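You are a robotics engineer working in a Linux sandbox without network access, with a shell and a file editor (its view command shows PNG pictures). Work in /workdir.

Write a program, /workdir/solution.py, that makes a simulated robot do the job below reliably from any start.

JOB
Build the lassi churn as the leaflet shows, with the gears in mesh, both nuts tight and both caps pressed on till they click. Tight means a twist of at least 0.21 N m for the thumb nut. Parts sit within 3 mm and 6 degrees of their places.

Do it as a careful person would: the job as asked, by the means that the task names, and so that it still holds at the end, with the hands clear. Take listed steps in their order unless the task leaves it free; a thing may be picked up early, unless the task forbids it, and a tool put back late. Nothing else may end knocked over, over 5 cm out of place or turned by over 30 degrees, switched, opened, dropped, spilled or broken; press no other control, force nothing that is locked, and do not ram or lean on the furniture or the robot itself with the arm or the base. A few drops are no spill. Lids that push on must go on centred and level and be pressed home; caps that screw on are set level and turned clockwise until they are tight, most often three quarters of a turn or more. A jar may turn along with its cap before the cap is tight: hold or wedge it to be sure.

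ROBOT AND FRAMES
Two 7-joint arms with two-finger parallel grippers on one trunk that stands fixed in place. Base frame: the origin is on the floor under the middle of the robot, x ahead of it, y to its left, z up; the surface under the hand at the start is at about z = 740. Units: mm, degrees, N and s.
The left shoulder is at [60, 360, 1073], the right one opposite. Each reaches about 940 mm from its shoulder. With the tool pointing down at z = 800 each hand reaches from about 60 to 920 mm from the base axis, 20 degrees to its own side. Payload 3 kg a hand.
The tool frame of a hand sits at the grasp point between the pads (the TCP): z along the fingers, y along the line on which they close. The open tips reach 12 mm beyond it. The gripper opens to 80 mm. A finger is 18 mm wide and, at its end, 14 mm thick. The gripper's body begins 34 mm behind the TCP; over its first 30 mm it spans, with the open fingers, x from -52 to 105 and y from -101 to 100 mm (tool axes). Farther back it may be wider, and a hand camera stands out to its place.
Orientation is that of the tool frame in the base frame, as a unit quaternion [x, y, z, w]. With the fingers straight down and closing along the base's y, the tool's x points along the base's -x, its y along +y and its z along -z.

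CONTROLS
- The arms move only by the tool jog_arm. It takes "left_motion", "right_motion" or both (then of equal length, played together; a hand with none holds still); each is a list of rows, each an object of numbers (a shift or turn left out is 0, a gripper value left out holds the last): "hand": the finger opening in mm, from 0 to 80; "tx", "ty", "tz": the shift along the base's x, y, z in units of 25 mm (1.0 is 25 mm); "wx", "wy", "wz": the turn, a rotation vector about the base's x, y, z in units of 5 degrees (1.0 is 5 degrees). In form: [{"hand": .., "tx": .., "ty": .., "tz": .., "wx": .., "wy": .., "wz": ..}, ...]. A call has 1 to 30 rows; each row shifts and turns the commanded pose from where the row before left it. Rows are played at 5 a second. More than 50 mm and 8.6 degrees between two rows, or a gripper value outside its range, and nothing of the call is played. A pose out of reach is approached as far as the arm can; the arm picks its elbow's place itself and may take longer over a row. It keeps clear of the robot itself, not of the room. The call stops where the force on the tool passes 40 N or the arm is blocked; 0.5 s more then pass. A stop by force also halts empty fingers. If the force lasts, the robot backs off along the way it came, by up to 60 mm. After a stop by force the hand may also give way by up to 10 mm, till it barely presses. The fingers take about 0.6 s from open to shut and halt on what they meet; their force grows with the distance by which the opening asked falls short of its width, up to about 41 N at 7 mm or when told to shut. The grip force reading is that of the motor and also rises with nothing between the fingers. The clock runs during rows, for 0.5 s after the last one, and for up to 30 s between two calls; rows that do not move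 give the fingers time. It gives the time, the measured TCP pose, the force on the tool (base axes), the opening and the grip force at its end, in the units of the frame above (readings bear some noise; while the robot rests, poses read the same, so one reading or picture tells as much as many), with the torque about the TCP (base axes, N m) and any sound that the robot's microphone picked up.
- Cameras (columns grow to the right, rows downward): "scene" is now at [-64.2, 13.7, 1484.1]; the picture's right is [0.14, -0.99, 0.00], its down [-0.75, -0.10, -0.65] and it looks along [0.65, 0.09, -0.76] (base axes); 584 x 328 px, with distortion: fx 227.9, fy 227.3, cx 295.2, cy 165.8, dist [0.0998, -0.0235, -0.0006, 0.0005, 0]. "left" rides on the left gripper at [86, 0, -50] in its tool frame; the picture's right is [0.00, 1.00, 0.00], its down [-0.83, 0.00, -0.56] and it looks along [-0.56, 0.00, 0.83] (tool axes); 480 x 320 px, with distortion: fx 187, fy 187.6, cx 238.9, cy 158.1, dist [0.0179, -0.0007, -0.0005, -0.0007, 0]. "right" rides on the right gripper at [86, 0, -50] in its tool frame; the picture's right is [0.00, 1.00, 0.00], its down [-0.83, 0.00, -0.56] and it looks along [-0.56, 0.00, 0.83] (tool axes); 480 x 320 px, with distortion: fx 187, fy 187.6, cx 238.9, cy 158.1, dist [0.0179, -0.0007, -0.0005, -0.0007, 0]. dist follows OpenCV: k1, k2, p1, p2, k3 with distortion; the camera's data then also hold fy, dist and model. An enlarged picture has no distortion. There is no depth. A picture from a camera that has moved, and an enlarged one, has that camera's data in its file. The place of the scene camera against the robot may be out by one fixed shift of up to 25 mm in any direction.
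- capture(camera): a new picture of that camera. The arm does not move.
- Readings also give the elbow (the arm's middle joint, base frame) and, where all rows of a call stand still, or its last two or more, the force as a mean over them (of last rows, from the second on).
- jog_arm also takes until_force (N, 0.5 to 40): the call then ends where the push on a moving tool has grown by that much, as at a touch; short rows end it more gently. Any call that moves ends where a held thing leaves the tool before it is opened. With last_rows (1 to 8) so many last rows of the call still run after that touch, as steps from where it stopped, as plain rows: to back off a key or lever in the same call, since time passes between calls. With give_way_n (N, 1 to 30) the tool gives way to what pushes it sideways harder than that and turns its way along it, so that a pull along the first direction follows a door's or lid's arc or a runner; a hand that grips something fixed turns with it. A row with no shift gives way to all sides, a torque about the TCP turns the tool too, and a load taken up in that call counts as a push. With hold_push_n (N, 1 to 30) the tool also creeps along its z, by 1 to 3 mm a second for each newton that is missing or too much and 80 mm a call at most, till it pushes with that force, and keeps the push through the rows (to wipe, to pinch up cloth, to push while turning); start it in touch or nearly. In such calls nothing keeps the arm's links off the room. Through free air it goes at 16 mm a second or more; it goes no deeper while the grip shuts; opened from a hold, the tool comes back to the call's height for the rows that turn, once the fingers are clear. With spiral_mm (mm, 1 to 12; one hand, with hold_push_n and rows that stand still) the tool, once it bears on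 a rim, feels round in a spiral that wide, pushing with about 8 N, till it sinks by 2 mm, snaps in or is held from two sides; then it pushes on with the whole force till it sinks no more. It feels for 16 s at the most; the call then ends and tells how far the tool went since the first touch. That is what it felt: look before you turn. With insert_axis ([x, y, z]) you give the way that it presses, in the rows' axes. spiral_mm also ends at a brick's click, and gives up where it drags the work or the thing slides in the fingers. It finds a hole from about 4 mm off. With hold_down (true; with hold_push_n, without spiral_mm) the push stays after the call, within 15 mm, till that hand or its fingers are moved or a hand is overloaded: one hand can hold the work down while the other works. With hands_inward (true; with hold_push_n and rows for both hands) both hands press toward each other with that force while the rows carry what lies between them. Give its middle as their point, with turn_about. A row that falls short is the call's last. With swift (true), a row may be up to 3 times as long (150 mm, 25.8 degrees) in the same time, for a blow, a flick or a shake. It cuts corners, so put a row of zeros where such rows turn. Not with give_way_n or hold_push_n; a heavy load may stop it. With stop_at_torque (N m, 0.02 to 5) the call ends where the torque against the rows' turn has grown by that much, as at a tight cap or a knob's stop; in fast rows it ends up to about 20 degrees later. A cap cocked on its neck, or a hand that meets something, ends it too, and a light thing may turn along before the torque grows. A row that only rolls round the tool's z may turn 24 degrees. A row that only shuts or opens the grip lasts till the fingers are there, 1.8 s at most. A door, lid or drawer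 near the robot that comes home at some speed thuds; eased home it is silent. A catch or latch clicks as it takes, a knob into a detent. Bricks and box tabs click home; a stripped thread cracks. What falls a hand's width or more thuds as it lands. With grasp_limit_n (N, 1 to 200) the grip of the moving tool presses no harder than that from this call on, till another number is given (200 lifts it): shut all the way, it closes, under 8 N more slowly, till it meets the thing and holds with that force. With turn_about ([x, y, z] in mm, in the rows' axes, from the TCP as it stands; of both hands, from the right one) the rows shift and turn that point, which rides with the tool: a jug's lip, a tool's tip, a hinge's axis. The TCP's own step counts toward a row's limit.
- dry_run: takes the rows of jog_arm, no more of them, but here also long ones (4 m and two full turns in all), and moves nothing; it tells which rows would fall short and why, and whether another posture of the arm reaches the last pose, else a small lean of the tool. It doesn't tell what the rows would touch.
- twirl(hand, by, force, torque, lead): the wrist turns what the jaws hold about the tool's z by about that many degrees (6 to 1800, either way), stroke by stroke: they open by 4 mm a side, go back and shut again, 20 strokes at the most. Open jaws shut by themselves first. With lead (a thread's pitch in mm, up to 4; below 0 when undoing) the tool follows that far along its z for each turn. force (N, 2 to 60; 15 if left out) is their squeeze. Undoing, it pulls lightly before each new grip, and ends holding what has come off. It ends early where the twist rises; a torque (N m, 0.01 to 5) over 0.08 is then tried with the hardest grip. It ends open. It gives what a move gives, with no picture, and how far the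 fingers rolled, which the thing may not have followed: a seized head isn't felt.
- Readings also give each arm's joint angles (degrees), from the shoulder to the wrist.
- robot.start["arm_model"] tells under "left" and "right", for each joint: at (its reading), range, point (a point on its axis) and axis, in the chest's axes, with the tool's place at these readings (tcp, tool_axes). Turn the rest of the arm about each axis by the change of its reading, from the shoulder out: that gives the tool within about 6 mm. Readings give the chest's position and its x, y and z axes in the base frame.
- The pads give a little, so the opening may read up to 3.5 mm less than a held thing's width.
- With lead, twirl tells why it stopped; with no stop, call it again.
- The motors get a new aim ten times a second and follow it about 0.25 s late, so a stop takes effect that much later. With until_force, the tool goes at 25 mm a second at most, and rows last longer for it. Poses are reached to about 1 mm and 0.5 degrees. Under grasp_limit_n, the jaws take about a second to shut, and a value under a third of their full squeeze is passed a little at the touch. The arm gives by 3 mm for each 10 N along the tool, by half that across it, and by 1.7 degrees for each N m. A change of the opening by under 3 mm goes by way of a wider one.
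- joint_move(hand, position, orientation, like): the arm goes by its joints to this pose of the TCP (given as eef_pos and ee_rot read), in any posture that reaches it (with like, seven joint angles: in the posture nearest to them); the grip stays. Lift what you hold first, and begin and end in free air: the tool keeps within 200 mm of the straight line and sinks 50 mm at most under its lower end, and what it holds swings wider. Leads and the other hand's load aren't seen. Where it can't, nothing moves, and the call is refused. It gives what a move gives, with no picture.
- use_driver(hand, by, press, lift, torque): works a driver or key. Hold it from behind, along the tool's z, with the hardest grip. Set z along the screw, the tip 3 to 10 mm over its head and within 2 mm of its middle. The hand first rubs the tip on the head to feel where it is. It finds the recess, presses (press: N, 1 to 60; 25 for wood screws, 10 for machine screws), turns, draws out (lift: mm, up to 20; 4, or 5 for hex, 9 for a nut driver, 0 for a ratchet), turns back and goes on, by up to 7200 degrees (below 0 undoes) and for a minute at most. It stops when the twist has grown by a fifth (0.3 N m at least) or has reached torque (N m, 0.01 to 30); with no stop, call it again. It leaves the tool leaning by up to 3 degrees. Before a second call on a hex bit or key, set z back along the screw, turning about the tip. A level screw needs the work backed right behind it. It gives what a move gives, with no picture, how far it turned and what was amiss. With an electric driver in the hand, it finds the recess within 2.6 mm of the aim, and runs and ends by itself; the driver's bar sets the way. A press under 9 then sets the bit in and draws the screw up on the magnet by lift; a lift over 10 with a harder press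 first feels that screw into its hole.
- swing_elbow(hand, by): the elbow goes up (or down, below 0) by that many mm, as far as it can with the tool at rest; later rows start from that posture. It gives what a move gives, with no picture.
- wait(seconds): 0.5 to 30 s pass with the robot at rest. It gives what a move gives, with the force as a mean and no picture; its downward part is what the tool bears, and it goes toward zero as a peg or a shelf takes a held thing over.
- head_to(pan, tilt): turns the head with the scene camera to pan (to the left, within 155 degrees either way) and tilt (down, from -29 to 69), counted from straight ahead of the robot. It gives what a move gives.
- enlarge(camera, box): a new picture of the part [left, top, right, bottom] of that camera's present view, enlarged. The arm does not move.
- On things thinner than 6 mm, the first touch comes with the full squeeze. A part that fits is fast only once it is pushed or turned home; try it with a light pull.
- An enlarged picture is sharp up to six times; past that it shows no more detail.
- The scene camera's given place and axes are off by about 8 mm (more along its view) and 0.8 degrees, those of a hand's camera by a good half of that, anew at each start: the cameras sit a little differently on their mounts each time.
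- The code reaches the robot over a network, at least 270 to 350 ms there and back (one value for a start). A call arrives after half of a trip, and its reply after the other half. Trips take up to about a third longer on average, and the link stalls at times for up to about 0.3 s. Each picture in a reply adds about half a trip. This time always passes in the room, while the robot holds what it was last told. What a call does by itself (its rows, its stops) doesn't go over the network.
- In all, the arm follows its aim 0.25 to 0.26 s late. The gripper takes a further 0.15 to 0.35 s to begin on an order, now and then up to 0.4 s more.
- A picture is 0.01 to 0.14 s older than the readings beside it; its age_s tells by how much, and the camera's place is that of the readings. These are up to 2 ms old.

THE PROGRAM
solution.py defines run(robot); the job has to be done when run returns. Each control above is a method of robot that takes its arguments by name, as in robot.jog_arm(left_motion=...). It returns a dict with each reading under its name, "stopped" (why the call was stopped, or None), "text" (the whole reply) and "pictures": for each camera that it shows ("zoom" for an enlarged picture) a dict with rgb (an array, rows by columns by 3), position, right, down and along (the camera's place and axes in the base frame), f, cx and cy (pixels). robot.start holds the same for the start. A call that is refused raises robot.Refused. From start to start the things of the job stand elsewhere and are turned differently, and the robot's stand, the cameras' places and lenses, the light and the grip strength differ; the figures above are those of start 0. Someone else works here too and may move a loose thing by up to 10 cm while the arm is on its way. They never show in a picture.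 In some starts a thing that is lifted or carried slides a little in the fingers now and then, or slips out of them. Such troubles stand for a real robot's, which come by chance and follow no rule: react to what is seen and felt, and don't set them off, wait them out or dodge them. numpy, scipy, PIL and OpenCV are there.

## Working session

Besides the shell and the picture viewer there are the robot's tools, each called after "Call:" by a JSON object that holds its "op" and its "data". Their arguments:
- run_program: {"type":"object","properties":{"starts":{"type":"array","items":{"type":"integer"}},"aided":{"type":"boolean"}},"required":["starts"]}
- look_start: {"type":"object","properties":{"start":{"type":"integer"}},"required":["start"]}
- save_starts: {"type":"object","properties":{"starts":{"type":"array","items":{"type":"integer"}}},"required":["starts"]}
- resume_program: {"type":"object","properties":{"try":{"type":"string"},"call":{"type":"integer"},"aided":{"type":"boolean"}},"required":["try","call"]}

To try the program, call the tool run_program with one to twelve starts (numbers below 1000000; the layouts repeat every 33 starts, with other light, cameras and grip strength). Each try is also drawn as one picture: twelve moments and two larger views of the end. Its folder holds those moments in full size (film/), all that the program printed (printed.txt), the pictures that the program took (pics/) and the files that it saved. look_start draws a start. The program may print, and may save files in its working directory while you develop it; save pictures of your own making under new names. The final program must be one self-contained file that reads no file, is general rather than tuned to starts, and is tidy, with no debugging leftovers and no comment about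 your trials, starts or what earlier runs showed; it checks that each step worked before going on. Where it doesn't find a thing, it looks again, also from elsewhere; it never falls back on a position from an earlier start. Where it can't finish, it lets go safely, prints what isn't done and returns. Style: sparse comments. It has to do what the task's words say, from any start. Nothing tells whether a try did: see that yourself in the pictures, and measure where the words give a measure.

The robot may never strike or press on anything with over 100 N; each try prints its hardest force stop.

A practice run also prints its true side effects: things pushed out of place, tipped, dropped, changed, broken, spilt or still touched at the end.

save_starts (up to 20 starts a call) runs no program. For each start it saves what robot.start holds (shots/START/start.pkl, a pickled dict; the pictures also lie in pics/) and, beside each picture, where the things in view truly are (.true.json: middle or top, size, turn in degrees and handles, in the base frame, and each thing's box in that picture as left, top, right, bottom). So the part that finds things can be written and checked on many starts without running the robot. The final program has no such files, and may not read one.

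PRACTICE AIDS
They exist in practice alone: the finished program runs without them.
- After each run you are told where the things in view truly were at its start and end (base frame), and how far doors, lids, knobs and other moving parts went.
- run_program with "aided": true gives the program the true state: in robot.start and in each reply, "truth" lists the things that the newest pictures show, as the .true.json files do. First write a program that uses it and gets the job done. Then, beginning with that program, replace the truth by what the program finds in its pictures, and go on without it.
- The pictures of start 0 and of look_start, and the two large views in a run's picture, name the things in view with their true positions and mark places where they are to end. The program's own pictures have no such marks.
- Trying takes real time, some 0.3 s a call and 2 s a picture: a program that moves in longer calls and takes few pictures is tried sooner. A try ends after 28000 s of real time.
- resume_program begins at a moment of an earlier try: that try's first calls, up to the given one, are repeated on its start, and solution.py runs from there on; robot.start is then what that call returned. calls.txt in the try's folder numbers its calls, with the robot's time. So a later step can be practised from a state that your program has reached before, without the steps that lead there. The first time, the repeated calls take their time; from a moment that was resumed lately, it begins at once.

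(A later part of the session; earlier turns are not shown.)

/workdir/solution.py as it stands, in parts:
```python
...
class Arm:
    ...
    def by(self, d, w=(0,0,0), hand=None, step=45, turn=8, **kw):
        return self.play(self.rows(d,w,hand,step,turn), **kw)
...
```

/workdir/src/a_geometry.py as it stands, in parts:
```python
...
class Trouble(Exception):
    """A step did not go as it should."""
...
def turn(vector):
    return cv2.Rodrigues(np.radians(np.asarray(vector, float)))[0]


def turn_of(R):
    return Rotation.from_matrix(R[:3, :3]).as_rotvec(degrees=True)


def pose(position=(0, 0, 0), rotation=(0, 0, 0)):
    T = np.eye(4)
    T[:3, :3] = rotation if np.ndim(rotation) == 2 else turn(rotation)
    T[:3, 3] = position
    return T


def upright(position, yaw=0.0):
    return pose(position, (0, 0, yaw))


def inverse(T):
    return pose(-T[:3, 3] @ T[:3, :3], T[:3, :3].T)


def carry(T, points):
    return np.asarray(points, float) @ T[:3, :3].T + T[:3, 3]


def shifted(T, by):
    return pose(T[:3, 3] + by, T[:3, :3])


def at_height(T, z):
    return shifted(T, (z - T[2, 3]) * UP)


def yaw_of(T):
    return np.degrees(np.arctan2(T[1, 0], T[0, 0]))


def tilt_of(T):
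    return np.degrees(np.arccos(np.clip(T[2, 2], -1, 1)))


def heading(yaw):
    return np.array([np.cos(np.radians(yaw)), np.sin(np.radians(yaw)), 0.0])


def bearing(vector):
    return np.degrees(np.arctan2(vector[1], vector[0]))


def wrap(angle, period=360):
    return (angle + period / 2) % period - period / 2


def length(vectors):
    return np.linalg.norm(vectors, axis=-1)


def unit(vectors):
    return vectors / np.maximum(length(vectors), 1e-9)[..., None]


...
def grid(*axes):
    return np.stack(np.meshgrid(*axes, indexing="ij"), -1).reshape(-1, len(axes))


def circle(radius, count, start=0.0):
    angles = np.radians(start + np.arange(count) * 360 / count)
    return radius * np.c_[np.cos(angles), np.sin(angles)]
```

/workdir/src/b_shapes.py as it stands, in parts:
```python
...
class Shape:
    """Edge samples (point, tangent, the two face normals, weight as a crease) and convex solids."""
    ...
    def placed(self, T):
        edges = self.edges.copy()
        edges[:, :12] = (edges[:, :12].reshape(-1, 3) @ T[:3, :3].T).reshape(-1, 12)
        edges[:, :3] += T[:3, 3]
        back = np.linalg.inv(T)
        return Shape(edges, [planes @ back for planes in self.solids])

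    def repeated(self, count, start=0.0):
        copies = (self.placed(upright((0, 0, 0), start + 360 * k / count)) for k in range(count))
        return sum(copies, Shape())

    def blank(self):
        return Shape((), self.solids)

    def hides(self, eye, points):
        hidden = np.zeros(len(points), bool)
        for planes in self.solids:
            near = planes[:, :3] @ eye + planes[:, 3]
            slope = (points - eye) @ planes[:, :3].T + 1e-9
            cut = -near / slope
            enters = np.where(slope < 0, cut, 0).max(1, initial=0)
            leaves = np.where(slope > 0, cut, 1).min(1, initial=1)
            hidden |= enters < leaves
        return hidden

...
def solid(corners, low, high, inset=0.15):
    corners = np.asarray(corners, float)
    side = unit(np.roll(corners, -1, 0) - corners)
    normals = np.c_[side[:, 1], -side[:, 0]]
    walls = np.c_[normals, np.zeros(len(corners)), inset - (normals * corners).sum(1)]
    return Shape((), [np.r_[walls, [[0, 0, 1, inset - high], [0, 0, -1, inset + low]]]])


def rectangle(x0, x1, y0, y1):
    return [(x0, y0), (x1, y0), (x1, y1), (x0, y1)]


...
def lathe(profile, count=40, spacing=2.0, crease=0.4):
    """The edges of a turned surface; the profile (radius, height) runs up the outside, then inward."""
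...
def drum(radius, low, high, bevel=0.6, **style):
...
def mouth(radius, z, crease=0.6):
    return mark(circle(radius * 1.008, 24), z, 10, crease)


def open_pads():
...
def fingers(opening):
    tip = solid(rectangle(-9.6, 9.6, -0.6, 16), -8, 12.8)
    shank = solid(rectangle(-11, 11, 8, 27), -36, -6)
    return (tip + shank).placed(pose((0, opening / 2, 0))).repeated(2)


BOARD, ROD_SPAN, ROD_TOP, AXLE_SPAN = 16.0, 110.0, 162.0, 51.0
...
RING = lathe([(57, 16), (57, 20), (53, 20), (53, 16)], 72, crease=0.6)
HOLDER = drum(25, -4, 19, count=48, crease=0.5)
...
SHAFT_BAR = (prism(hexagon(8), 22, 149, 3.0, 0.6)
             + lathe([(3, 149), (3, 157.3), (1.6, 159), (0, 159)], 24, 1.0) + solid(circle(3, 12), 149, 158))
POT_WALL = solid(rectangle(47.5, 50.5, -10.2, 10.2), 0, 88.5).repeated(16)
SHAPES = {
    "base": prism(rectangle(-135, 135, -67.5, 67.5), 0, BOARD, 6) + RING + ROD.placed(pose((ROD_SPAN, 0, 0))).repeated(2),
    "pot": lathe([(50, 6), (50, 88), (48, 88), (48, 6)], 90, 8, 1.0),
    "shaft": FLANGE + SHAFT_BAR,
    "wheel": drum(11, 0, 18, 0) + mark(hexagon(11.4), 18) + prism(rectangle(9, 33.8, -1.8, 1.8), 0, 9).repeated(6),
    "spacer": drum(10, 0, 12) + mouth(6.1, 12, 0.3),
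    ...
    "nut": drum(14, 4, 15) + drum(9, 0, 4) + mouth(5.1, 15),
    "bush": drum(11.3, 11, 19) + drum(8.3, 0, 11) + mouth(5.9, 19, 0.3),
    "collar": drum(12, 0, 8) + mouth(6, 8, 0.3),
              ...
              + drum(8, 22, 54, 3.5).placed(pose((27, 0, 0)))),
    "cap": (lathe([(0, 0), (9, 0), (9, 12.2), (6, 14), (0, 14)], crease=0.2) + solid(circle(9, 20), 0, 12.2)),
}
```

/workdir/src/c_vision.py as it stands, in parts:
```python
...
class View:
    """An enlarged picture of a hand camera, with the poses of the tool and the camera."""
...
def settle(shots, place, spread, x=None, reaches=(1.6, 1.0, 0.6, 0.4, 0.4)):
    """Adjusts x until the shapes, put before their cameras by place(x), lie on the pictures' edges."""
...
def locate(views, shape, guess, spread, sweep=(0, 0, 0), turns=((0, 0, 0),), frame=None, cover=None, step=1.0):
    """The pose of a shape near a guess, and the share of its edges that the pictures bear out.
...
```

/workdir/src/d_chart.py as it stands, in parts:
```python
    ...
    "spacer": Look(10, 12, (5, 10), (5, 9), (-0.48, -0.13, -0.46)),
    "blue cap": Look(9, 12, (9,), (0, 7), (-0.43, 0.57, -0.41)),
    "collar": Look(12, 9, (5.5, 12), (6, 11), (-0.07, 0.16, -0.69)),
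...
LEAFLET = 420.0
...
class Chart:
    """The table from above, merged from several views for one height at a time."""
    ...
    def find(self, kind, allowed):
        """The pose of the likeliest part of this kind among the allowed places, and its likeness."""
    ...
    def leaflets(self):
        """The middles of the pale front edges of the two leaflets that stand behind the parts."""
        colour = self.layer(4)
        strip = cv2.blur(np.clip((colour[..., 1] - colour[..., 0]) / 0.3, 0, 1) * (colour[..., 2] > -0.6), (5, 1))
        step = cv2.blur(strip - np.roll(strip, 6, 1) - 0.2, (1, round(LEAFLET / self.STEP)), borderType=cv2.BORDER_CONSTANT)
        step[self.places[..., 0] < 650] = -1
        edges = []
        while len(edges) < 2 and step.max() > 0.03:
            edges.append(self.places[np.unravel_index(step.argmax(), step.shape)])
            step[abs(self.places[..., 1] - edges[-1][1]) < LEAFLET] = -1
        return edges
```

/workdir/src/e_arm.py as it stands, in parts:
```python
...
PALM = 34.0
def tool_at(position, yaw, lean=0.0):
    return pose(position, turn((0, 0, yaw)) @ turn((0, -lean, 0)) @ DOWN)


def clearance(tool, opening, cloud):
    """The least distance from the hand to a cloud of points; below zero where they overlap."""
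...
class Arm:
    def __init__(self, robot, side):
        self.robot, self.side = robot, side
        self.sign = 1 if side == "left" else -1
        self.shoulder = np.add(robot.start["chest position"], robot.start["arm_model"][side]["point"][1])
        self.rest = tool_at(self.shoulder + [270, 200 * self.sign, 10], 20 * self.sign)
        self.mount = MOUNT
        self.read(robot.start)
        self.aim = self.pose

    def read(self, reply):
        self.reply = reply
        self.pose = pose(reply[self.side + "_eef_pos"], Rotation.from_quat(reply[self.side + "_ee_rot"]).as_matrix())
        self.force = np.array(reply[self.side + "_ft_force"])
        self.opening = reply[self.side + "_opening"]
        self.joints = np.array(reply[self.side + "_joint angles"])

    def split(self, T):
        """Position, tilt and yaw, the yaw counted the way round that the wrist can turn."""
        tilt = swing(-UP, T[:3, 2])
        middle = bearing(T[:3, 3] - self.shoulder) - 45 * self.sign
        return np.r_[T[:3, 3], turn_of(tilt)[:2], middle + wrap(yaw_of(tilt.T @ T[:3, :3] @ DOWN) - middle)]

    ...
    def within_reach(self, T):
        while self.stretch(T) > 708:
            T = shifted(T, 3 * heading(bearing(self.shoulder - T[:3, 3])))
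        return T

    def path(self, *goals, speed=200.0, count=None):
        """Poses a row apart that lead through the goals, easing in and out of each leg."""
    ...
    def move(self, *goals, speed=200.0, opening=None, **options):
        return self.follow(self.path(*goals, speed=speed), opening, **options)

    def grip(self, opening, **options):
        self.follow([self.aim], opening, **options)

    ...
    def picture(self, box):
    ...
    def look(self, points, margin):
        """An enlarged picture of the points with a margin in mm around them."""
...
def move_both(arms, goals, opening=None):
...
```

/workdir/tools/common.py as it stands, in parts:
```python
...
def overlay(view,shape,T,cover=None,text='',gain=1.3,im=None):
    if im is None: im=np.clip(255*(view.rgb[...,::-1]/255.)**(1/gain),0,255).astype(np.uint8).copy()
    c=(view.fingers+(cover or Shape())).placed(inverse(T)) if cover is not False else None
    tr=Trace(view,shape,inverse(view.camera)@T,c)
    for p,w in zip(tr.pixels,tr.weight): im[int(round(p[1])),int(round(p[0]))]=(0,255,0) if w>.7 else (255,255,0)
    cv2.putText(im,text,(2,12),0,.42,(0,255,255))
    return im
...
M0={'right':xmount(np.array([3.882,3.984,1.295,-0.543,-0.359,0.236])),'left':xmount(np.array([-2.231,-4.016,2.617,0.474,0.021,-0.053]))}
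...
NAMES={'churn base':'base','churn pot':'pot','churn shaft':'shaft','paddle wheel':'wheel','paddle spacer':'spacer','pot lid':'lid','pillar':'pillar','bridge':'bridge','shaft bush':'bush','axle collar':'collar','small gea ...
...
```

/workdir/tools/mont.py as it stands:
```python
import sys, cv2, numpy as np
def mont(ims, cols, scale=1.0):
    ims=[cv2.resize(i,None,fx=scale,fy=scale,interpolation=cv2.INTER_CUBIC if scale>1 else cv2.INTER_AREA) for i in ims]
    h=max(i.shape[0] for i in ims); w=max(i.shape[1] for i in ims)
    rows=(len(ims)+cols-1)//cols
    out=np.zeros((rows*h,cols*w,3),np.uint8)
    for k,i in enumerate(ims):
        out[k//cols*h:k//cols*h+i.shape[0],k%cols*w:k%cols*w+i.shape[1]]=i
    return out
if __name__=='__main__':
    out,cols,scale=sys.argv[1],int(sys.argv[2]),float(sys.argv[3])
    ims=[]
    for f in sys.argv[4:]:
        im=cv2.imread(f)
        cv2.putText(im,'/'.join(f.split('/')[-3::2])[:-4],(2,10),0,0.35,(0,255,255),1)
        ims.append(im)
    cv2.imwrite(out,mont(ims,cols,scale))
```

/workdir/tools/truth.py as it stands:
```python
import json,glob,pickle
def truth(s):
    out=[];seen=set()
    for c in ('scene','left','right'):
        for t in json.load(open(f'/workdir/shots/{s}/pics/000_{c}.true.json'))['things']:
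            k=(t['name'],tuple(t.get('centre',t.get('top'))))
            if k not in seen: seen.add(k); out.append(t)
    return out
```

```bash
cd /workdir && cat dev/e1.py; cat > tools/t9.py <<'EOF'
exec(open('/workdir/tools/common.py').read())
from truth import truth
E=pickle.load(open('runs/004_start0/pics.pkl','rb'))
print(len(E),E[0].keys() if isinstance(E[0],dict) else type(E[0]))
EOF
python3 tools/t9.py; ls runs/004_start0 runs/004_start0/pics | head -20; cat runs/004_start0/pics/0*zoom.json | head -c 600
```

```text
def run(robot):
    b=Bot(robot); L,R=b.left,b.right
    T=robot.start['truth']
    print([t['name'] for t in T])
    pos=lambda n,i=0:np.array([t for t in T if t['name']==n][i]['centre'])
    R.go([450,-500,1050]); R.say()
    for n,z,rad in (('churn pot',950,70),('churn shaft',950,110),('paddle spacer',810,18),('paddle wheel',810,40),('pot lid',820,65)):
        P=pos(n)
        L.go([L.p[0],L.p[1],1000]); L.go([P[0]+(60 if n=='churn pot' else 0),P[1],1000],down(0)); L.go([L.p[0],L.p[1],z]); L.say(n)
        L.shot(); L.zoom(P,rad)
        if n=='churn shaft':
            L.zoom(P+[0,0,70]); L.zoom(P-[0,0,60])
        else: L.zoom(P if n!='churn pot' else P-[0,0,40])
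    L.go([L.p[0],L.p[1],1050]); L.go([450,500,1050])
    for n,z,rad in (('small gear',810,22),('axle collar',810,18),('thumb nut',810,20),('shaft bush',830,18),('crank gear',880,50),('pillar',900,70),('bridge',940,140)):
        P=pos(n)
        R.go([R.p[0],R.p[1],1000]); R.go([P[0],P[1],1000],down(0)); R.go([R.p[0],R.p[1],z]); R.say(n)
        R.shot(); R.zoom(P,rad)
    b.save()
30 dict_keys(['side', 'pic', 'state'])
runs/004_start0:
calls.txt
film
film.png
pics
pics.pkl
printed.txt
solution.py

runs/004_start0/pics:
000_left.json
000_left.png
000_right.json
000_right.png
000_scene.json
000_scene.png
006_left.json
006_left.png
007_zoom.json
007_zoom.png
{"position": [729.6, 400.0, 1000.7], "right": [0.0012, 1.0, -0.0009], "down": [0.8272, -0.0005, 0.5618], "along": [0.5618, -0.0014, -0.8272], "f": 396.2, "cx": 239.4, "cy": 331.0, "age_s": 0.025}{"position": [729.6, 400.0, 1000.7], "right": [0.0012, 1.0, -0.0009], "down": [0.8272, -0.0005, 0.5618], "along": [0.5618, -0.0014, -0.8272], "f": 1127.3, "cx": 238.9, "cy": 771.7, "age_s": 0.034}{"position": [699.8, 265.3, 1001.3], "right": [0.0013, 1.0, -0.0006], "down": [0.8274, -0.0007, 0.5616], "along": [0.5616, -0.0013, -0.8274], "f": 283.9, "cx": 239.3, "cy": 200.9, "age_s": 0.031}{"position": [
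```

```bash
cd /workdir && python3 - <<'EOF'
s=open('src/d_chart.py').read()
s=s.replace('''            step[abs(self.places[..., 1] - edges[-1][1]) < LEAFLET] = -1
''','''            apart = abs(self.places - edges[-1])
            step[(apart[..., 0] > 60) | (apart[..., 1] < LEAFLET)] = -1
''')
open('src/d_chart.py','w').write(s)
EOF
cat > tools/t9.py <<'EOF'
exec(open('/workdir/tools/common.py').read())
from truth import truth
E=[e for e in pickle.load(open('runs/004_start0/pics.pkl','rb')) if 'dist' not in e['pic']]
names=['churn pot','churn pot','churn shaft','churn shaft','churn shaft','paddle spacer',None,'paddle wheel',None,'pot lid','pot lid','small gear','axle collar','thumb nut','shaft bush','crank gear','pillar','bridge']
ims=[]
for e,n in zip(E,names):
    if not n: continue
    t=[t for t in truth(0) if t['name']==n][0]; k=NAMES[n]
    v=View(e['pic'],M0[e['side']],80)
    g=upright((*t['centre'][:2],t['foot_top_z'][0]),t['yaw'])
    T,s=locate([v],SHAPES[k],g,[5,5,2,2*(k=='shaft'),2*(k=='shaft'),3],(4,4,0))
    print(k,(T-g)[:3,3],turn_of(T@inverse(g)),round(s,2))
    ims.append(overlay(v,SHAPES[k],T,text=k))
cv2.imwrite('view/a.png',mont(ims,4,1))
EOF
python3 tools/t9.py
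```

```text
pot [ 0.44 -0.22  0.45] [ 0.  0. -0.] 0.97
pot [0. 0. 0.] [0. 0. 0.] 0.0
shaft [2.05 1.84 0.22] [ 1.29 -0.02  0.15] 0.66
shaft [-1.04  2.09  0.09] [1.38 0.13 0.37] 0.77
shaft [ 2.02  2.16 -0.3 ] [ 1.43 -0.03 -0.01] 0.78
spacer [ 1.22  0.14 -0.25] [ 0.    0.   -0.04] 0.89
wheel [ 1.71 -0.29 -0.76] [0.   0.   0.46] 0.8
lid [ 1.47 -0.12 -1.15] [ 0.    0.   -0.05] 0.84
lid [ 0.59 -0.29  0.07] [ 0.    0.   -0.08] 0.75
pinion [-1.02 -0.7   0.83] [ 0.    0.   -0.15] 0.72
collar [-0.19 -0.51  0.11] [0.   0.   0.02] 0.84
nut [-0.77 -0.94  0.36] [ 0.    0.   -0.17] 0.91
bush [-1.53 -0.22  2.72] [ 0.    0.   -0.04] 0.92
crank [-0.8  -0.63 -0.95] [ 0.    0.   -0.37] 0.64
pillar [-0.56 -1.15  0.47] [0.   0.   0.21] 0.82
bridge [-1.31 -1.33 -0.15] [ 0.    0.   -0.28] 0.87
```

View /workdir/view/a.png

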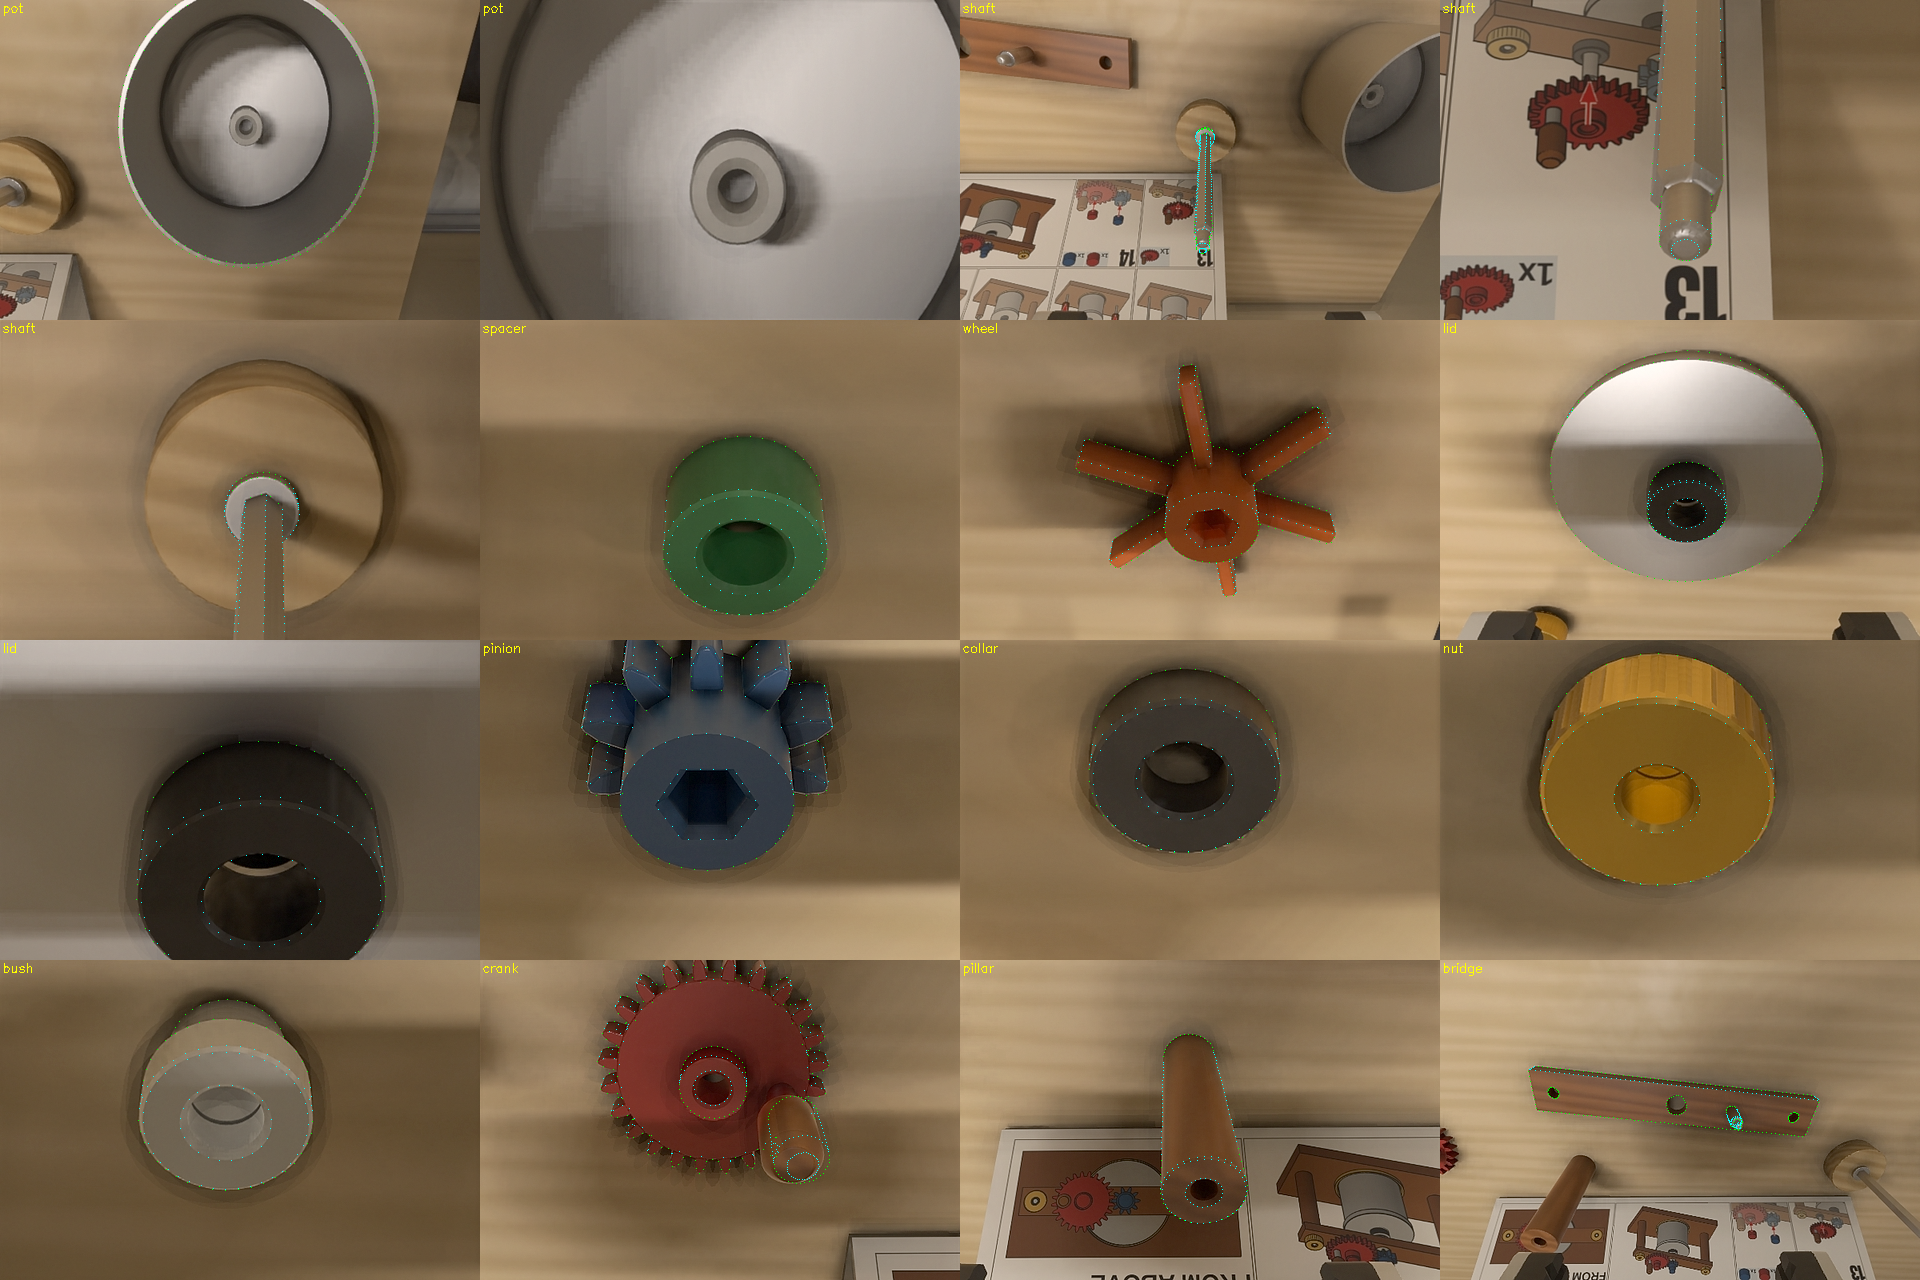

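```bash
cd /workdir && python3 - <<'EOF'
s=open('src/b_shapes.py').read()
s=s.replace('drum(11.3, 11, 19) + drum(8.3, 0, 11) + mouth(5.9, 19, 0.3)','drum(11.5, 11, 19) + drum(8.5, 0, 11) + mouth(6, 19, 0.3)')
s=s.replace('''    "cap": (lathe([(0, 0), (9, 0), (9, 12.2), (6, 14), (0, 14)], crease=0.2) + solid(circle(9, 20), 0, 12.2)),
''','''    "blue cap": CAP,
    "red cap": CAP,
''')
s=s.replace('SHAPES = {','CAP = lathe([(0, 0), (9, 0), (9, 12.2), (6, 14), (0, 14)], crease=0.2) + solid(circle(9, 20), 0, 12.2)\nSOCKET = mouth(9, 18, 1.0) + mouth(6, 18, 1.0)\nSHAPES = {')
s=s.replace('90, 8, 1.0),','90, 8, 1.0) + POT_WALL,').replace('solid(rectangle(47.5, 50.5, -10.2, 10.2), 0, 88.5).repeated(16)','solid(rectangle(48.1, 49, -9.9, 9.9), 0, 87.8).repeated(16)')
s=s.replace('''    def hides(self''','''    @cached_property
    def cloud(self):
        points = self.edges[:, :3]
        return points[np.unique(np.round(points / [4, 4, 1]), axis=0, return_index=True)[1]]

    def above(self, height):
        return Shape(self.edges[self.edges[:, 2] > height], self.solids)

    def hides(self''')
open('src/b_shapes.py','w').write(s)
s=open('src/e_arm.py').read()
s=s.replace("        self.mount = MOUNT\n","        self.mount, self.load, self.held = MOUNT, None, None\n")
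open('src/e_arm.py','w').write(s)
EOF
cat > src/f_bench.py <<'EOF'


# ---------------------------------------------------------------- seeing, fetching and carrying parts

ORDER = ("base", "pot", "shaft", "wheel", "spacer", "wheel", "lid", "pillar", "pillar", "bridge", "nut", "nut",
         "collar", "bush", "pinion", "crank", "blue cap", "red cap")
GRIPS = {"pot": (2.5, 76), "shaft": (8, 140), "wheel": (22, 22.5), "spacer": (20, 14), "lid": (30, 23),
         "pillar": (28, 113), "bridge": (36, 15), "nut": (28, 15.5), "bush": (23, 24), "collar": (24, 13.5),
         "pinion": (22, 23.5), "crank": (22, 23.5), "blue cap": (18, 15), "red cap": (18, 15)}
PERIODS = {"shaft": 60, "wheel": 60, "pinion": 180, "crank": 360}


class Part:
    def __init__(self, kind):
        self.kind, self.shape, self.look = kind, SHAPES[kind], LOOKS[kind]
        self.width, self.grip_height = GRIPS.get(kind, (0, 0))
        self.height = self.shape.cloud[:, 2].max()
        self.pose, self.fitted = None, False

    def at(self, x=0.0, y=0.0, z=0.0):
        return carry(self.pose, (x, y, z))

    def holds(self):
        """Poses of the tool, in the part's frame, by which it can be held."""
        yaws = {"shaft": range(30, 360, 60), "bridge": (0, 180),
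                "crank": (-24, -12, 0, 12, 24, 156, 204)}.get(self.kind, range(0, 360, 10))
        for yaw, lean in grid(yaws, range(-36, 37, 6)):
            height = self.grip_height + 12 * (np.cos(np.radians(lean)) - 1) + 8 * abs(np.sin(np.radians(lean)))
            spots = {"pot": (49 * heading(yaw + 90), 49 * heading(yaw - 90)),
                     "bridge": (-44 * heading(0),)}.get(self.kind, (np.zeros(3),))
            for spot in spots:
                yield tool_at(spot + height * UP, yaw, lean)


class Bench:
    """The two arms and what is known of the things on the table."""

    def __init__(self, robot):
        self.arms = [Arm(robot, "left"), Arm(robot, "right")]
        self.parts = [Part(kind) for kind in ORDER]
        self.base = self.parts[0]
        self.leaflets, self.holder = [], None

    def others(self, *parts):
        return [part for part in self.parts if part.pose is not None and part not in parts]

    def cloud(self, near, *without):
        clouds = [carry(part.pose, part.shape.cloud) for part in self.others(*without)]
        up, across = grid(np.arange(0.0, 300, 6), np.linspace(-1, 1, 70) * (LEAFLET / 2 + 4)).T
        clouds += [np.c_[x - 10 + 0.5 * up, y + across, TABLE + 0.87 * up] for x, y in self.leaflets]
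        if self.holder is not None:
            clouds.append(carry(self.holder, HOLDER.cloud))
        cloud = np.concatenate(clouds)
        return cloud[length(cloud[:, :2] - near[:2]) < 200]

    def cover(self, near, *without):
        close = [part for part in self.others(*without) if length((part.at() - near)[:2]) < 110 + part.look.spread]
        return sum((part.shape.blank().placed(part.pose) for part in close), Shape())

    # ---- calibration and survey

    def calibrate_on_pads(self):
        """Finds each hand camera's true place from the picture of its own finger pads."""
        move_both(self.arms, [tool_at((380, 200 * arm.sign, 1020), 0, -40) for arm in self.arms], 80)
        for arm in self.arms:
            arm.pad_views = [arm.picture((left, 195, left + 120, 295)) for left in (90, 270)]
            for view in arm.pad_views:
                view.tool, view.camera, view.fingers = np.eye(4), MOUNT, Shape()
            T, support = locate(arm.pad_views, open_pads(), np.eye(4), [8, 8, 8, 0.3, 0.3, 0.3], (17, 15, 17), step=1.5)
            arm.mount = inverse(T) @ MOUNT

    def calibrate_on_base(self, arm):
        """Refines the camera's axes from views of the base taken at several turns of the hand."""
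        views = []
        for twist in (-70, 10, 90):
            yaw = bearing(self.base.at() - arm.shoulder) - twist * arm.sign
            self.travel(arm, arm.within_reach(tool_at(self.base.at(z=235) - 15 * heading(yaw), yaw)))
            views.append(arm.look(self.base.at(z=18), 72))
        self.base.pose, support = locate(views, self.base.shape, self.base.pose, [8, 8, 1, 0, 0, 3], (8, 8, 0))
        pads, start, guess = open_pads(), inverse(MOUNT) @ arm.mount, self.base.pose

        def place(x):
            back = inverse(MOUNT @ pose(x[:3], x[3:6]))
            return [back] * 2 + [back @ inverse(view.tool) @ shifted(guess, x[6:]) for view in views]

        shots = [(view, pads, None) for view in arm.pad_views] + [(view, RING, view.fingers.placed(inverse(guess))) for view in views]
        x, support = settle(shots, place, [8, 8, 8, 0.4, 0.4, 0.4, 5, 5, 1.5],
                            np.r_[start[:3, 3], turn_of(start), 0, 0, 0], (2, 1.6, 1.2, 0.8, 0.5, 0.4, 0.4))
        note('cal', arm.side, np.r_[start[:3, 3], turn_of(start)], x, round(support, 2), guess[:3, 3] + x[6:])  #D
        arm.mount = MOUNT @ pose(x[:3], x[3:6])
        self.base.pose = shifted(guess, x[6:])

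    def survey(self):
        views = []
        for x, y in ((370, 440), (550, 440), (730, 440), (730, 190), (550, 190), (370, 190)):
            move_both(self.arms, [tool_at((x, y - across, 1080), 0) for across in (0, 510)], 80)
            views += [arm.picture((90, 0, 390, 200)) for arm in self.arms]
        move_both(self.arms, [arm.rest for arm in self.arms])
        chart = Chart(views)
        self.leaflets = chart.leaflets()
        loose = [part for kind in LOOKS for part in self.parts if part.kind == kind and not part.fitted]
        for part in loose:
            part.pose = None
        for part in loose:
            part.pose, likeness = chart.find(part.kind, self.vacant(chart.places, 8))
            note('survey', part.kind, part.at(), round(yaw_of(part.pose)), round(float(likeness), 2), quiet=True)  #D
            if part.kind == "shaft":
                self.holder = part.pose

    def vacant(self, places, margin, *without):
        free = np.ones(places.shape[:-1], bool)
        for x, y in self.leaflets:
            free &= (places[..., 0] < x - 5 - margin) | (abs(places[..., 1] - y) > LEAFLET / 2 + margin)
        for part in self.others(*without):
            local = (places - part.at()[:2]) @ turn((0, 0, yaw_of(part.pose)))[:2, :2]
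            if part.kind in BOARDS:
                free &= (abs(local) - margin > BOARDS[part.kind]).any(-1)
            else:
                free &= length(local) > part.look.spread + margin
        return free

    # ---- moving about

    def safe_height(self, arm):
        skyline = max([TABLE + 165] + [part.at(z=part.height)[2] for part in self.others(arm.load)])
        hang = arm.aim[2, 3] - carry(arm.aim @ arm.held, arm.load.shape.cloud)[:, 2].min() if arm.load else 15
        return skyline + 22 + hang

    def travel(self, arm, goal, opening=None):
        """Goes up, across and down to the goal, after the other arm has made room."""
        for other in self.arms:
            if other is not arm and goal is not arm.rest and length((other.aim - other.rest)[:3, 3]) > 30:
                self.travel(other, other.rest)
        height = self.safe_height(arm)
        over = [arm.within_reach(at_height(T, max(height + 50 * max(0, -T[2, 0]), T[2, 3]))) for T in (arm.aim, goal)]
        if not arm.move(*over, goal, opening=opening) and length((arm.pose - goal)[:3, 3]) > 8:
            raise Trouble(f"the {arm.side} hand did not get to its place")
        note('   at', arm.side, arm.split(goal), 'joints', arm.joints, quiet=True)  #D

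    # ---- picking

    def effort(self, arm, tool, opening, cloud):
        strain = arm.strain(tool) + arm.strain(shifted(tool, 30 * UP))
        if not np.isfinite(strain):
            return np.inf
        room = clearance(tool, opening, cloud)
        return strain / 2 + 0.6 * (180 - tilt_of(tool)) + max(20 - room, 0) ** 2 / 8 + 100 * (room < 2)

    def best_seat(self, arm, part, held, seats, cloud):
        efforts = [self.effort(arm, seat @ inverse(held), part.width + 12, cloud) for seat in seats]
        return min(efforts), seats[np.argmin(efforts)]

    def seat_cloud(self, part, seat):
        """What the hand must miss at a seat, leaving out the pin between its fingers and the floor under them."""
        cloud = self.cloud(seat[:3, 3], part)
        local = cloud - seat[:3, 3]
        return cloud[(length(local[:, :2]) > 11) & (local[:, 2] > 3)]

    def choose_grasp(self, part, seats, arms):
        cloud, cover = self.cloud(part.at(), part), self.cover(part.at(), part)
        options = []
        for hold in part.holds():
            tool = part.pose @ hold
            for arm in arms:
                effort = self.effort(arm, tool, part.width + 22, cloud)
                if np.isfinite(effort) and (part.kind != "crank" or clearance(hold, 22, part.shape.above(21).cloud) > 1.5):
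                    effort += 30 * cover.hides(carry(tool, MOUNT[:3, 3]) + 40 * UP, part.at(z=part.height / 2)[None])[0]
                    options.append((effort + abs(arm.twist(tool) - arm.twist(arm.aim)) / 60, arm, hold))
        best, cloud = (np.inf, None, None), self.seat_cloud(part, seats[0])
        for effort, arm, hold in sorted(options, key=lambda option: option[0])[:40]:
            if effort < best[0]:
                effort += self.best_seat(arm, part, inverse(hold), seats, cloud)[0]
                best = min(best, (effort, arm, hold), key=lambda option: option[0])
        if best[1] is None:
            raise Trouble(f"the {part.kind} is out of reach")
        note('grasp', part.kind, best[1].side, best[1].split(part.pose @ best[2]), round(best[0], 1))  #D
        return best[1:]

    def sight(self, arm, part, sweep, turns=(0,)):
        """Measures a part that stands on the table; true if it is where it was thought to be."""
        shape = part.shape + HOLDER if part.kind == "shaft" else part.shape
        view = arm.look(carry(part.pose, shape.cloud), sweep + 4)
        lean = 2.0 if part.kind == "shaft" else 0
        T, support = locate([view], shape, part.pose, [20, 20, 0.3, lean, lean, 999], (sweep, sweep, 0),
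                            [(0, 0, yaw) for yaw in turns], pose(part.at(z=20)), self.cover(part.at(), part))
        if support > 0.45:
            part.pose = T
        return support > 0.45

    def pick(self, part, seats):
        arm, hold = self.choose_grasp(part, seats, self.arms)
        opening = part.width + 22
        self.travel(arm, arm.within_reach(at_height(part.pose @ hold, self.safe_height(arm) + 15)), 80)
        turns = (0, 180) if part.kind == "bridge" else np.arange(0, PERIODS.get(part.kind, 1), 5)
        if not self.sight(arm, part, 12, turns):
            raise Trouble(f"the {part.kind} is not where it was")
        arm, hold = self.choose_grasp(part, seats, [arm])
        self.travel(arm, shifted(part.pose @ hold, 35 * UP), opening)
        if not self.sight(arm, part, 3):
            raise Trouble(f"the {part.kind} is not where it was")
        arm.move(shifted(part.pose @ hold, 28 * UP), part.pose @ hold, speed=25, until_force=8)
        arm.grip(0)
        note('gripped', part.kind, arm.opening, arm.force)  #D
        if not part.width - 3.5 < arm.opening < part.width + 1.5:
            raise Trouble(f"the {part.kind} is not in the fingers")
        arm.load, arm.held = part, inverse(hold)
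        self.inspect(arm)
        arm.move(shifted(arm.aim, 26 * UP), speed=50)
        return arm

    def inspect(self, arm):
        """Measures how the held part sits in the fingers."""
        part = arm.load
        view = arm.look(carry(arm.aim @ arm.held, part.shape.cloud), 5)
        T, support = locate([view], part.shape, view.tool @ arm.held, [2, 0.5, 2, 0.7, 3, 3], (3, 0, 3), frame=view.tool)
        change = inverse(view.tool) @ T @ inverse(arm.held)
        note('held', part.kind, change[:3, 3], turn_of(change), round(support, 2), arm.opening)  #D
        arm.held = inverse(view.tool) @ T
        part.pose = T
EOF
cat > src/g_job.py <<'EOF'


# ---------------------------------------------------------------- the steps of the leaflet

class Churn(Bench):
    def __init__(self, robot):
        super().__init__(robot)
        self.pot, self.shaft = self.parts[1:3]

    def bring(self, arm, seats, lift):
        """Carries the held part to a point above the seat that suits the hand best."""
        part = arm.load
        _, seat = self.best_seat(arm, part, arm.held, seats, self.seat_cloud(part, seats[0]))
        self.travel(arm, arm.within_reach(shifted(seat, lift * UP) @ inverse(arm.held)))
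        self.inspect(arm)
        return seat

    def lower(self, arm, seat, force=5.0, speed=15):
        """Lowers the held part toward a pose and gives the height that it is still short by."""
        goal = seat @ inverse(arm.held)
        arm.move(at_height(goal, arm.aim[2, 3]), speed=100)
        arm.move(goal, speed=speed, until_force=force)
        note('lowered', arm.load.kind, (arm.pose - goal)[:3, 3], arm.force, arm.reply[arm.side + '_wrist_torque'])  #D
        return (arm.pose - goal)[2, 3]

    def release(self, arm, seat):
        part = arm.load
        arm.grip(part.width + 12)
        part.pose, arm.load = seat, None
        arm.move(shifted(arm.aim, 45 * UP), speed=100)

    def check(self, arm, part):
        view = arm.look(carry(part.pose, part.shape.cloud), 8)
        part.pose, support = locate([view], part.shape, part.pose, [2, 2, 8, 2, 2, 20], (3, 3, 6), cover=self.cover(part.at(), part))
        part.fitted = True

    def seats(self, point, first=0.0, step=10):
        return [upright(point, first + yaw) for yaw in range(0, 360, step)]

    def fit_pot(self, part):
        seats = self.seats(self.base.at(z=BOARD))
        arm = self.pick(part, seats)
        seat = self.bring(arm, seats, 40)
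        view = arm.look(self.base.at(z=BOARD), 70)
        self.base.pose, support = locate([view], self.base.shape, self.base.pose, [5, 5, 0.5, 0, 0, 2], (4, 4, 0), cover=drum(51, 0, 88).blank().placed(part.pose))
        seat = pose(self.base.at(z=BOARD), seat[:3, :3])
        self.lower(arm, shifted(seat, -5 * UP))
        self.release(arm, seat)
        self.check(arm, part)

    def fit_shaft(self, part):
        seats = self.seats(self.pot.at(z=2))
        arm = self.pick(part, seats)
        seat = self.bring(arm, seats, 45)
        view = arm.look(self.pot.at(z=35), 25)
        T, support = locate([view], SOCKET, self.pot.pose, [3, 3, 0.3, 0, 0, 0], (3, 3, 0))
        seat = pose(carry(T, (0, 0, 2)), seat[:3, :3])
        self.lower(arm, shifted(seat, -4 * UP))
        self.release(arm, seat)
        self.check(arm, part)

    def sight_shaft(self, arm):
        top = self.shaft.at(z=159)
        view = arm.look(top, 14)
        T, support = locate([view], SHAFT_BAR.above(110), self.shaft.pose, [8, 8, 0.3, 1.5, 1.5, 99], (9, 9, 0),
                            [(0, 0, yaw) for yaw in range(-30, 30, 10)], pose(top), self.cover(top, self.shaft), 0.5)
        self.shaft.pose = T

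    def fit_on_shaft(self, part, height):
        drop = part.grip_height + PALM - 3
        seats = self.seats(self.shaft.at(z=159 - drop), yaw_of(self.shaft.pose), 60 if part.kind == "wheel" else 10)
        arm = self.pick(part, seats)
        _, seat = self.best_seat(arm, part, arm.held, seats, self.seat_cloud(part, seats[0]))
        tool = shifted(seat, (drop + 22) * UP) @ inverse(arm.held)
        self.travel(arm, arm.within_reach(shifted(tool, -64 * unit(tool[:3, 0] * [1, 1, 0]))))
        self.inspect(arm)
        self.sight_shaft(arm)
        yaw = yaw_of(seat) + wrap(yaw_of(self.shaft.pose) - yaw_of(seat), 60) * (part.kind == "wheel")
        arm.move(upright(self.shaft.at(z=159) + 8 * UP, yaw) @ inverse(arm.held), speed=100)
        arm.look(self.shaft.at(z=159), 25)
        if self.lower(arm, upright(self.shaft.at(z=159) - 20 * UP, yaw), 4, 10) > 3:
            raise Trouble("stuck")
        self.lower(arm, at_height(upright(self.pot.at(), yaw), seat[2, 3] - 8), 6, 15)
        arm.look(self.shaft.at(z=139), 35)
        self.release(arm, upright(self.pot.at(z=height), yaw))
        self.check(arm, part)

    def build(self):
        self.calibrate_on_pads()
        self.survey()
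        for arm in self.arms[::-1]:
            self.calibrate_on_base(arm)
        checkpoint(self)  #D
        self.fit_pot(self.pot)
        checkpoint(self)  #D
        self.fit_shaft(self.shaft)
        for part, height in zip(self.parts[3:7], (24, 42, 54, 81)):
            checkpoint(self)  #D
            self.fit_on_shaft(part, height)
        checkpoint(self)  #D


def run(robot):
    Churn(robot).build()
EOF
cat > dev/debug.py <<'EOF'


# ---- debug layer
import pickle as _pk, sys as _sys, traceback as _tb, base64 as _b64, zlib as _zl
np.set_printoptions(precision=1, suppress=True, linewidth=220)
_L = dict(views=[], fits=[], notes=[], calls=0, clock=0, cps=[], replies=[])
_N = {'churn base':'base','churn pot':'pot','churn shaft':'shaft','paddle wheel':'wheel','paddle spacer':'spacer','pot lid':'lid','pillar':'pillar','bridge':'bridge','shaft bush':'bush','axle collar':'collar','small gear':'pinion','crank gear':'crank','thumb nut':'nut','shaft cap':'blue cap','axle cap':'red cap'}
def note(*a, quiet=False):
    _L['notes'].append(('. ' if quiet else '') + f"[{_L['calls']} {_L['clock']:.0f}s] " + ' '.join(str(x) for x in a))
def log_view(arm, view, reply):
    view.id = len(_L['views']); view.truth = reply.get('truth')
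    _L['views'].append(dict(pic={k: v for k, v in reply['pictures']['zoom'].items() if k != 'rgb'}, mount=arm.mount, opening=arm.opening,
                            side=arm.side, aim=arm.aim, call=_L['calls'], truth=view.truth))
_locate = locate
def locate(views, shape, guess, spread, sweep=(0, 0, 0), turns=((0, 0, 0),), frame=None, cover=None, step=1.0):
    T, s = _locate(views, shape, guess, spread, sweep, turns, frame, cover, step)
    f = _sys._getframe(1); kind = getattr(f.f_locals.get('part'), 'kind', ''); tag = f.f_code.co_name + ' ' + kind
    _L['fits'].append(dict(tag=tag, views=[v.id for v in views], edges=shape.edges.astype(np.float32), solids=shape.solids, guess=guess, T=T, s=s,
                           cover=cover.solids if cover else [], args=(spread, sweep, list(turns), frame), step=step))
    tr = [(t['centre'], t['foot_top_z'], t['yaw'], t['tilt']) for t in views[-1].truth or [] if _N.get(t['name']) == (kind or 'shaft') and np.hypot(*(np.array(t['centre'][:2]) - T[:2, 3])) < 30]
    note(f"  fit{len(_L['fits'])-1}", tag, T[:3, 3], round(yaw_of(T), 1), 'tilt', round(tilt_of(T), 1), 'd', (T - guess)[:3, 3], round(s, 2), *tr)
    return T, s
def _state(b):
    simple = lambda o: {k: v for k, v in vars(o).items() if k not in ('reply', 'pad_views', 'parts', 'arms') and isinstance(v, (np.ndarray, list, tuple, bool, int, float, type(None), dict, set))}
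    return dict(bench=simple(b), parts=[simple(p) for p in b.parts], arms=[dict(simple(a), load=b.parts.index(a.load) if a.load else None) for a in b.arms])
def checkpoint(b):
    _L['cps'].append((_L['calls'], _pk.dumps(_state(b)))); note('=== checkpoint', [p.kind for p in b.parts if not p.fitted][:1])
def restore(b):
    if not _RESUME: return False
    _L['calls'], s = _pk.loads(_zl.decompress(_b64.b64decode(_RESUME))); s = _pk.loads(s)
    vars(b).update(s['bench'])
    for p, d in zip(b.parts, s['parts']): vars(p).update({k: d[k] for k in d if k not in ('width', 'grip_height', 'height')})
    for a, d in zip(b.arms, s['arms']): vars(a).update(d); a.load = None if d['load'] is None else b.parts[d['load']]
    return True
class _Robot:
    def __init__(self, r): self._r, self.start, self.Refused = r, r.start, r.Refused
    def __getattr__(self, name):
        def call(**kw):
            _L['calls'] += 1
            r = getattr(self._r, name)(**kw)
            _L['clock'] = r.get('clock', _L['clock'])
            _L['replies'].append((_L['calls'], name, {k: v for k, v in kw.items() if 'motion' not in k}, {k: v for k, v in r.items() if k not in ('pictures', 'truth')}))
            extra = {k: v for k, v in r.items() if k not in ('stopped', 'text', 'clock', 'truth', 'pictures', 'stops so far') and not k.startswith(('left', 'right', 'chest', 'head'))}
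            if extra: note('   reply', name, extra)
            return r
        return call
_run = run
def run(robot):
    try: _run(_Robot(robot))
    except Exception: note(_tb.format_exc()); print(_tb.format_exc()[-400:])
    finally:
        open('notes.txt', 'w').write('\n'.join(_L['notes']) + '\n'); _pk.dump(_L, open('log.pkl', 'wb'))
EOF
cat > tools/build.py <<'EOF'
"""build.py [final | dev [rundir call]] [+extra.py]"""
import sys,glob,pickle,zlib,base64
args=[a for a in sys.argv[1:] if a[0]!='+']; extra=[a[1:] for a in sys.argv[1:] if a[0]=='+']
src=''.join(open(f).read() for f in sorted(glob.glob('/workdir/src/*.py')))
if args[:1]==['final']: src=''.join(l for l in src.splitlines(True) if not l.rstrip().endswith('#D'))
else:
    res=''
    if len(args)>2:
        cp=[c for c in pickle.load(open(args[1]+'/log.pkl','rb'))['cps'] if c[0]==int(args[2])][-1]
        res=base64.b64encode(zlib.compress(pickle.dumps(cp))).decode()
    src+=''.join('\n'+open(f).read() for f in extra)+open('/workdir/dev/debug.py').read()+f'_RESUME={res!r}\n'
compile(src,'solution.py','exec'); open('/workdir/solution.py','w').write(src); print(src.count('\n'),'lines')
EOF
cat >> tools/common.py <<'EOF'
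def note(*a,**k): pass
class Log:
    def __init__(s,d):
        s.d=d=d if '/' in d else glob.glob(f'/workdir/runs/{d}')[0]; s.L=pickle.load(open(d+'/log.pkl','rb')); s.fits=s.L['fits']
        s.files=sorted(glob.glob(d+'/pics/*_zoom.png'),key=lambda f:int(os.path.basename(f).split('_')[0]))[-len(s.L['views']):]
    def view(s,i):
        e=s.L['views'][i]; v=View(dict(e['pic'],rgb=cv2.imread(s.files[i])[...,::-1].copy()),e['mount'],e['opening']); v.e=e; return v
    def fit(s,i):
        f=s.fits[i]; return [s.view(j) for j in f['views']],Shape(f['edges'],f['solids']),Shape((),f['cover']),f
EOF
cat > tools/show.py <<'EOF'
"""show.py run cols scale items...  (item: N or N-M fit, vN view)"""
exec(open('/workdir/tools/common.py').read())
G=Log(sys.argv[1]); ims=[]
for a in sys.argv[4:]:
    if '_start' in a: G=Log(a); continue
    r=[int(x) for x in a.lstrip('v').split('-')]
    for i in range(r[0],r[-1]+1):
        if a[0]=='v':
            if i<len(G.files): im=np.clip(255*(G.view(i).rgb[...,::-1]/255.)**(1/1.3),0,255).astype(np.uint8).copy(); cv2.putText(im,f'v{i}',(2,12),0,.42,(0,255,255)); ims.append(im)
        elif i<len(G.fits):
            vs,sh,cov,f=G.fit(i)
            ims+=[overlay(v,sh,f['T'],cov,f"{i} v{j} {f['tag']} {f['s']:.2f}") for v,j in zip(vs,f['views'])]
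cv2.imwrite('/workdir/view/a.png',mont(ims,int(sys.argv[2]),float(sys.argv[3])))
EOF
python3 tools/build.py dev
```

```text
1080 lines
```

Call:
{"op": "run_program", "data": {"starts": [0], "aided": true}}

```text
start 0: the program ran to its end; ended at 107 s after 55 calls; force stops 0; side effects: none; picture: runs/010_start0/film.png
truly, at the start (base frame, mm): churn base middle [436.0, 22.0, 821.0], turned 7.0 degrees; churn pot middle [754.0, 401.0, 784.0], turned -63.0 degrees; churn shaft middle [785.0, 266.0, 824.0], turned -101.0 degrees; paddle wheel middle [371.0, 447.0, 749.0], turned 69.0 degrees; paddle wheel middle [550.0, 173.0, 749.0], turned -84.0 degrees; paddle spacer middle [552.0, 414.0, 746.0], turned 113.0 degrees; pot lid middle [371.0, 267.0, 751.0], turned 172.0 degrees; pillar middle [791.0, -24.0, 796.0], turned 110.0 degrees; pillar middle [733.0, -286.0, 796.0], turned -31.0 degrees; bridge middle [719.0, 81.0, 765.0], turned 84.0 degrees; shaft bush middle [630.0, -214.0, 749.0], turned 44.0 degrees; axle collar middle [497.0, -156.0, 744.0], turned -178.0 degrees; small gear middle [552.0, -359.0, 750.0], turned 180.0 degrees; crank gear middle [760.0, -191.0, 767.0], turned 74.0 degrees; thumb nut middle [426.0, -172.0, 747.0], turned 89.0 degrees; thumb nut middle [470.0, 187.0, 747.0], turned -128.0 degrees
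truly, at the end (base frame, mm): churn base middle [436.0, 22.0, 821.0], turned 7.0 degrees; churn pot middle [435.0, 22.0, 806.0], turned -64.0 degrees; churn shaft middle [785.0, 266.0, 824.0], turned -101.0 degrees; paddle wheel middle [371.0, 447.0, 749.0], turned 69.0 degrees; paddle wheel middle [550.0, 173.0, 749.0], turned -84.0 degrees; paddle spacer middle [552.0, 414.0, 746.0], turned 113.0 degrees; pot lid middle [371.0, 267.0, 751.0], turned 172.0 degrees; pillar middle [791.0, -24.0, 796.0], turned 110.0 degrees; pillar middle [733.0, -286.0, 796.0], turned -31.0 degrees; bridge middle [719.0, 81.0, 765.0], turned 84.0 degrees; shaft bush middle [630.0, -214.0, 749.0], turned 44.0 degrees; axle collar middle [497.0, -156.0, 744.0], turned -178.0 degrees; small gear middle [552.0, -359.0, 750.0], turned 180.0 degrees; crank gear middle [760.0, -191.0, 767.0], turned 74.0 degrees; thumb nut middle [426.0, -172.0, 747.0], turned 89.0 degrees; thumb nut middle [470.0, 187.0, 747.0], turned -128.0 degrees
, line 1027, in run
    Churn(robot).build()
    ~~~~~~~~~~~~~~~~~~^^
  File "solution.py", line 1019, in build
    self.fit_shaft(self.shaft)
    ~~~~~~~~~~~~~~^^^^^^^^^^^^
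  File "solution.py", line 976, in fit_shaft
    arm = self.pick(part, seats)
  File "solution.py", line 900, in pick
    raise Trouble(f"the {part.kind} is not where it was")
<run_path>.Trouble: the shaft is not where it was
```

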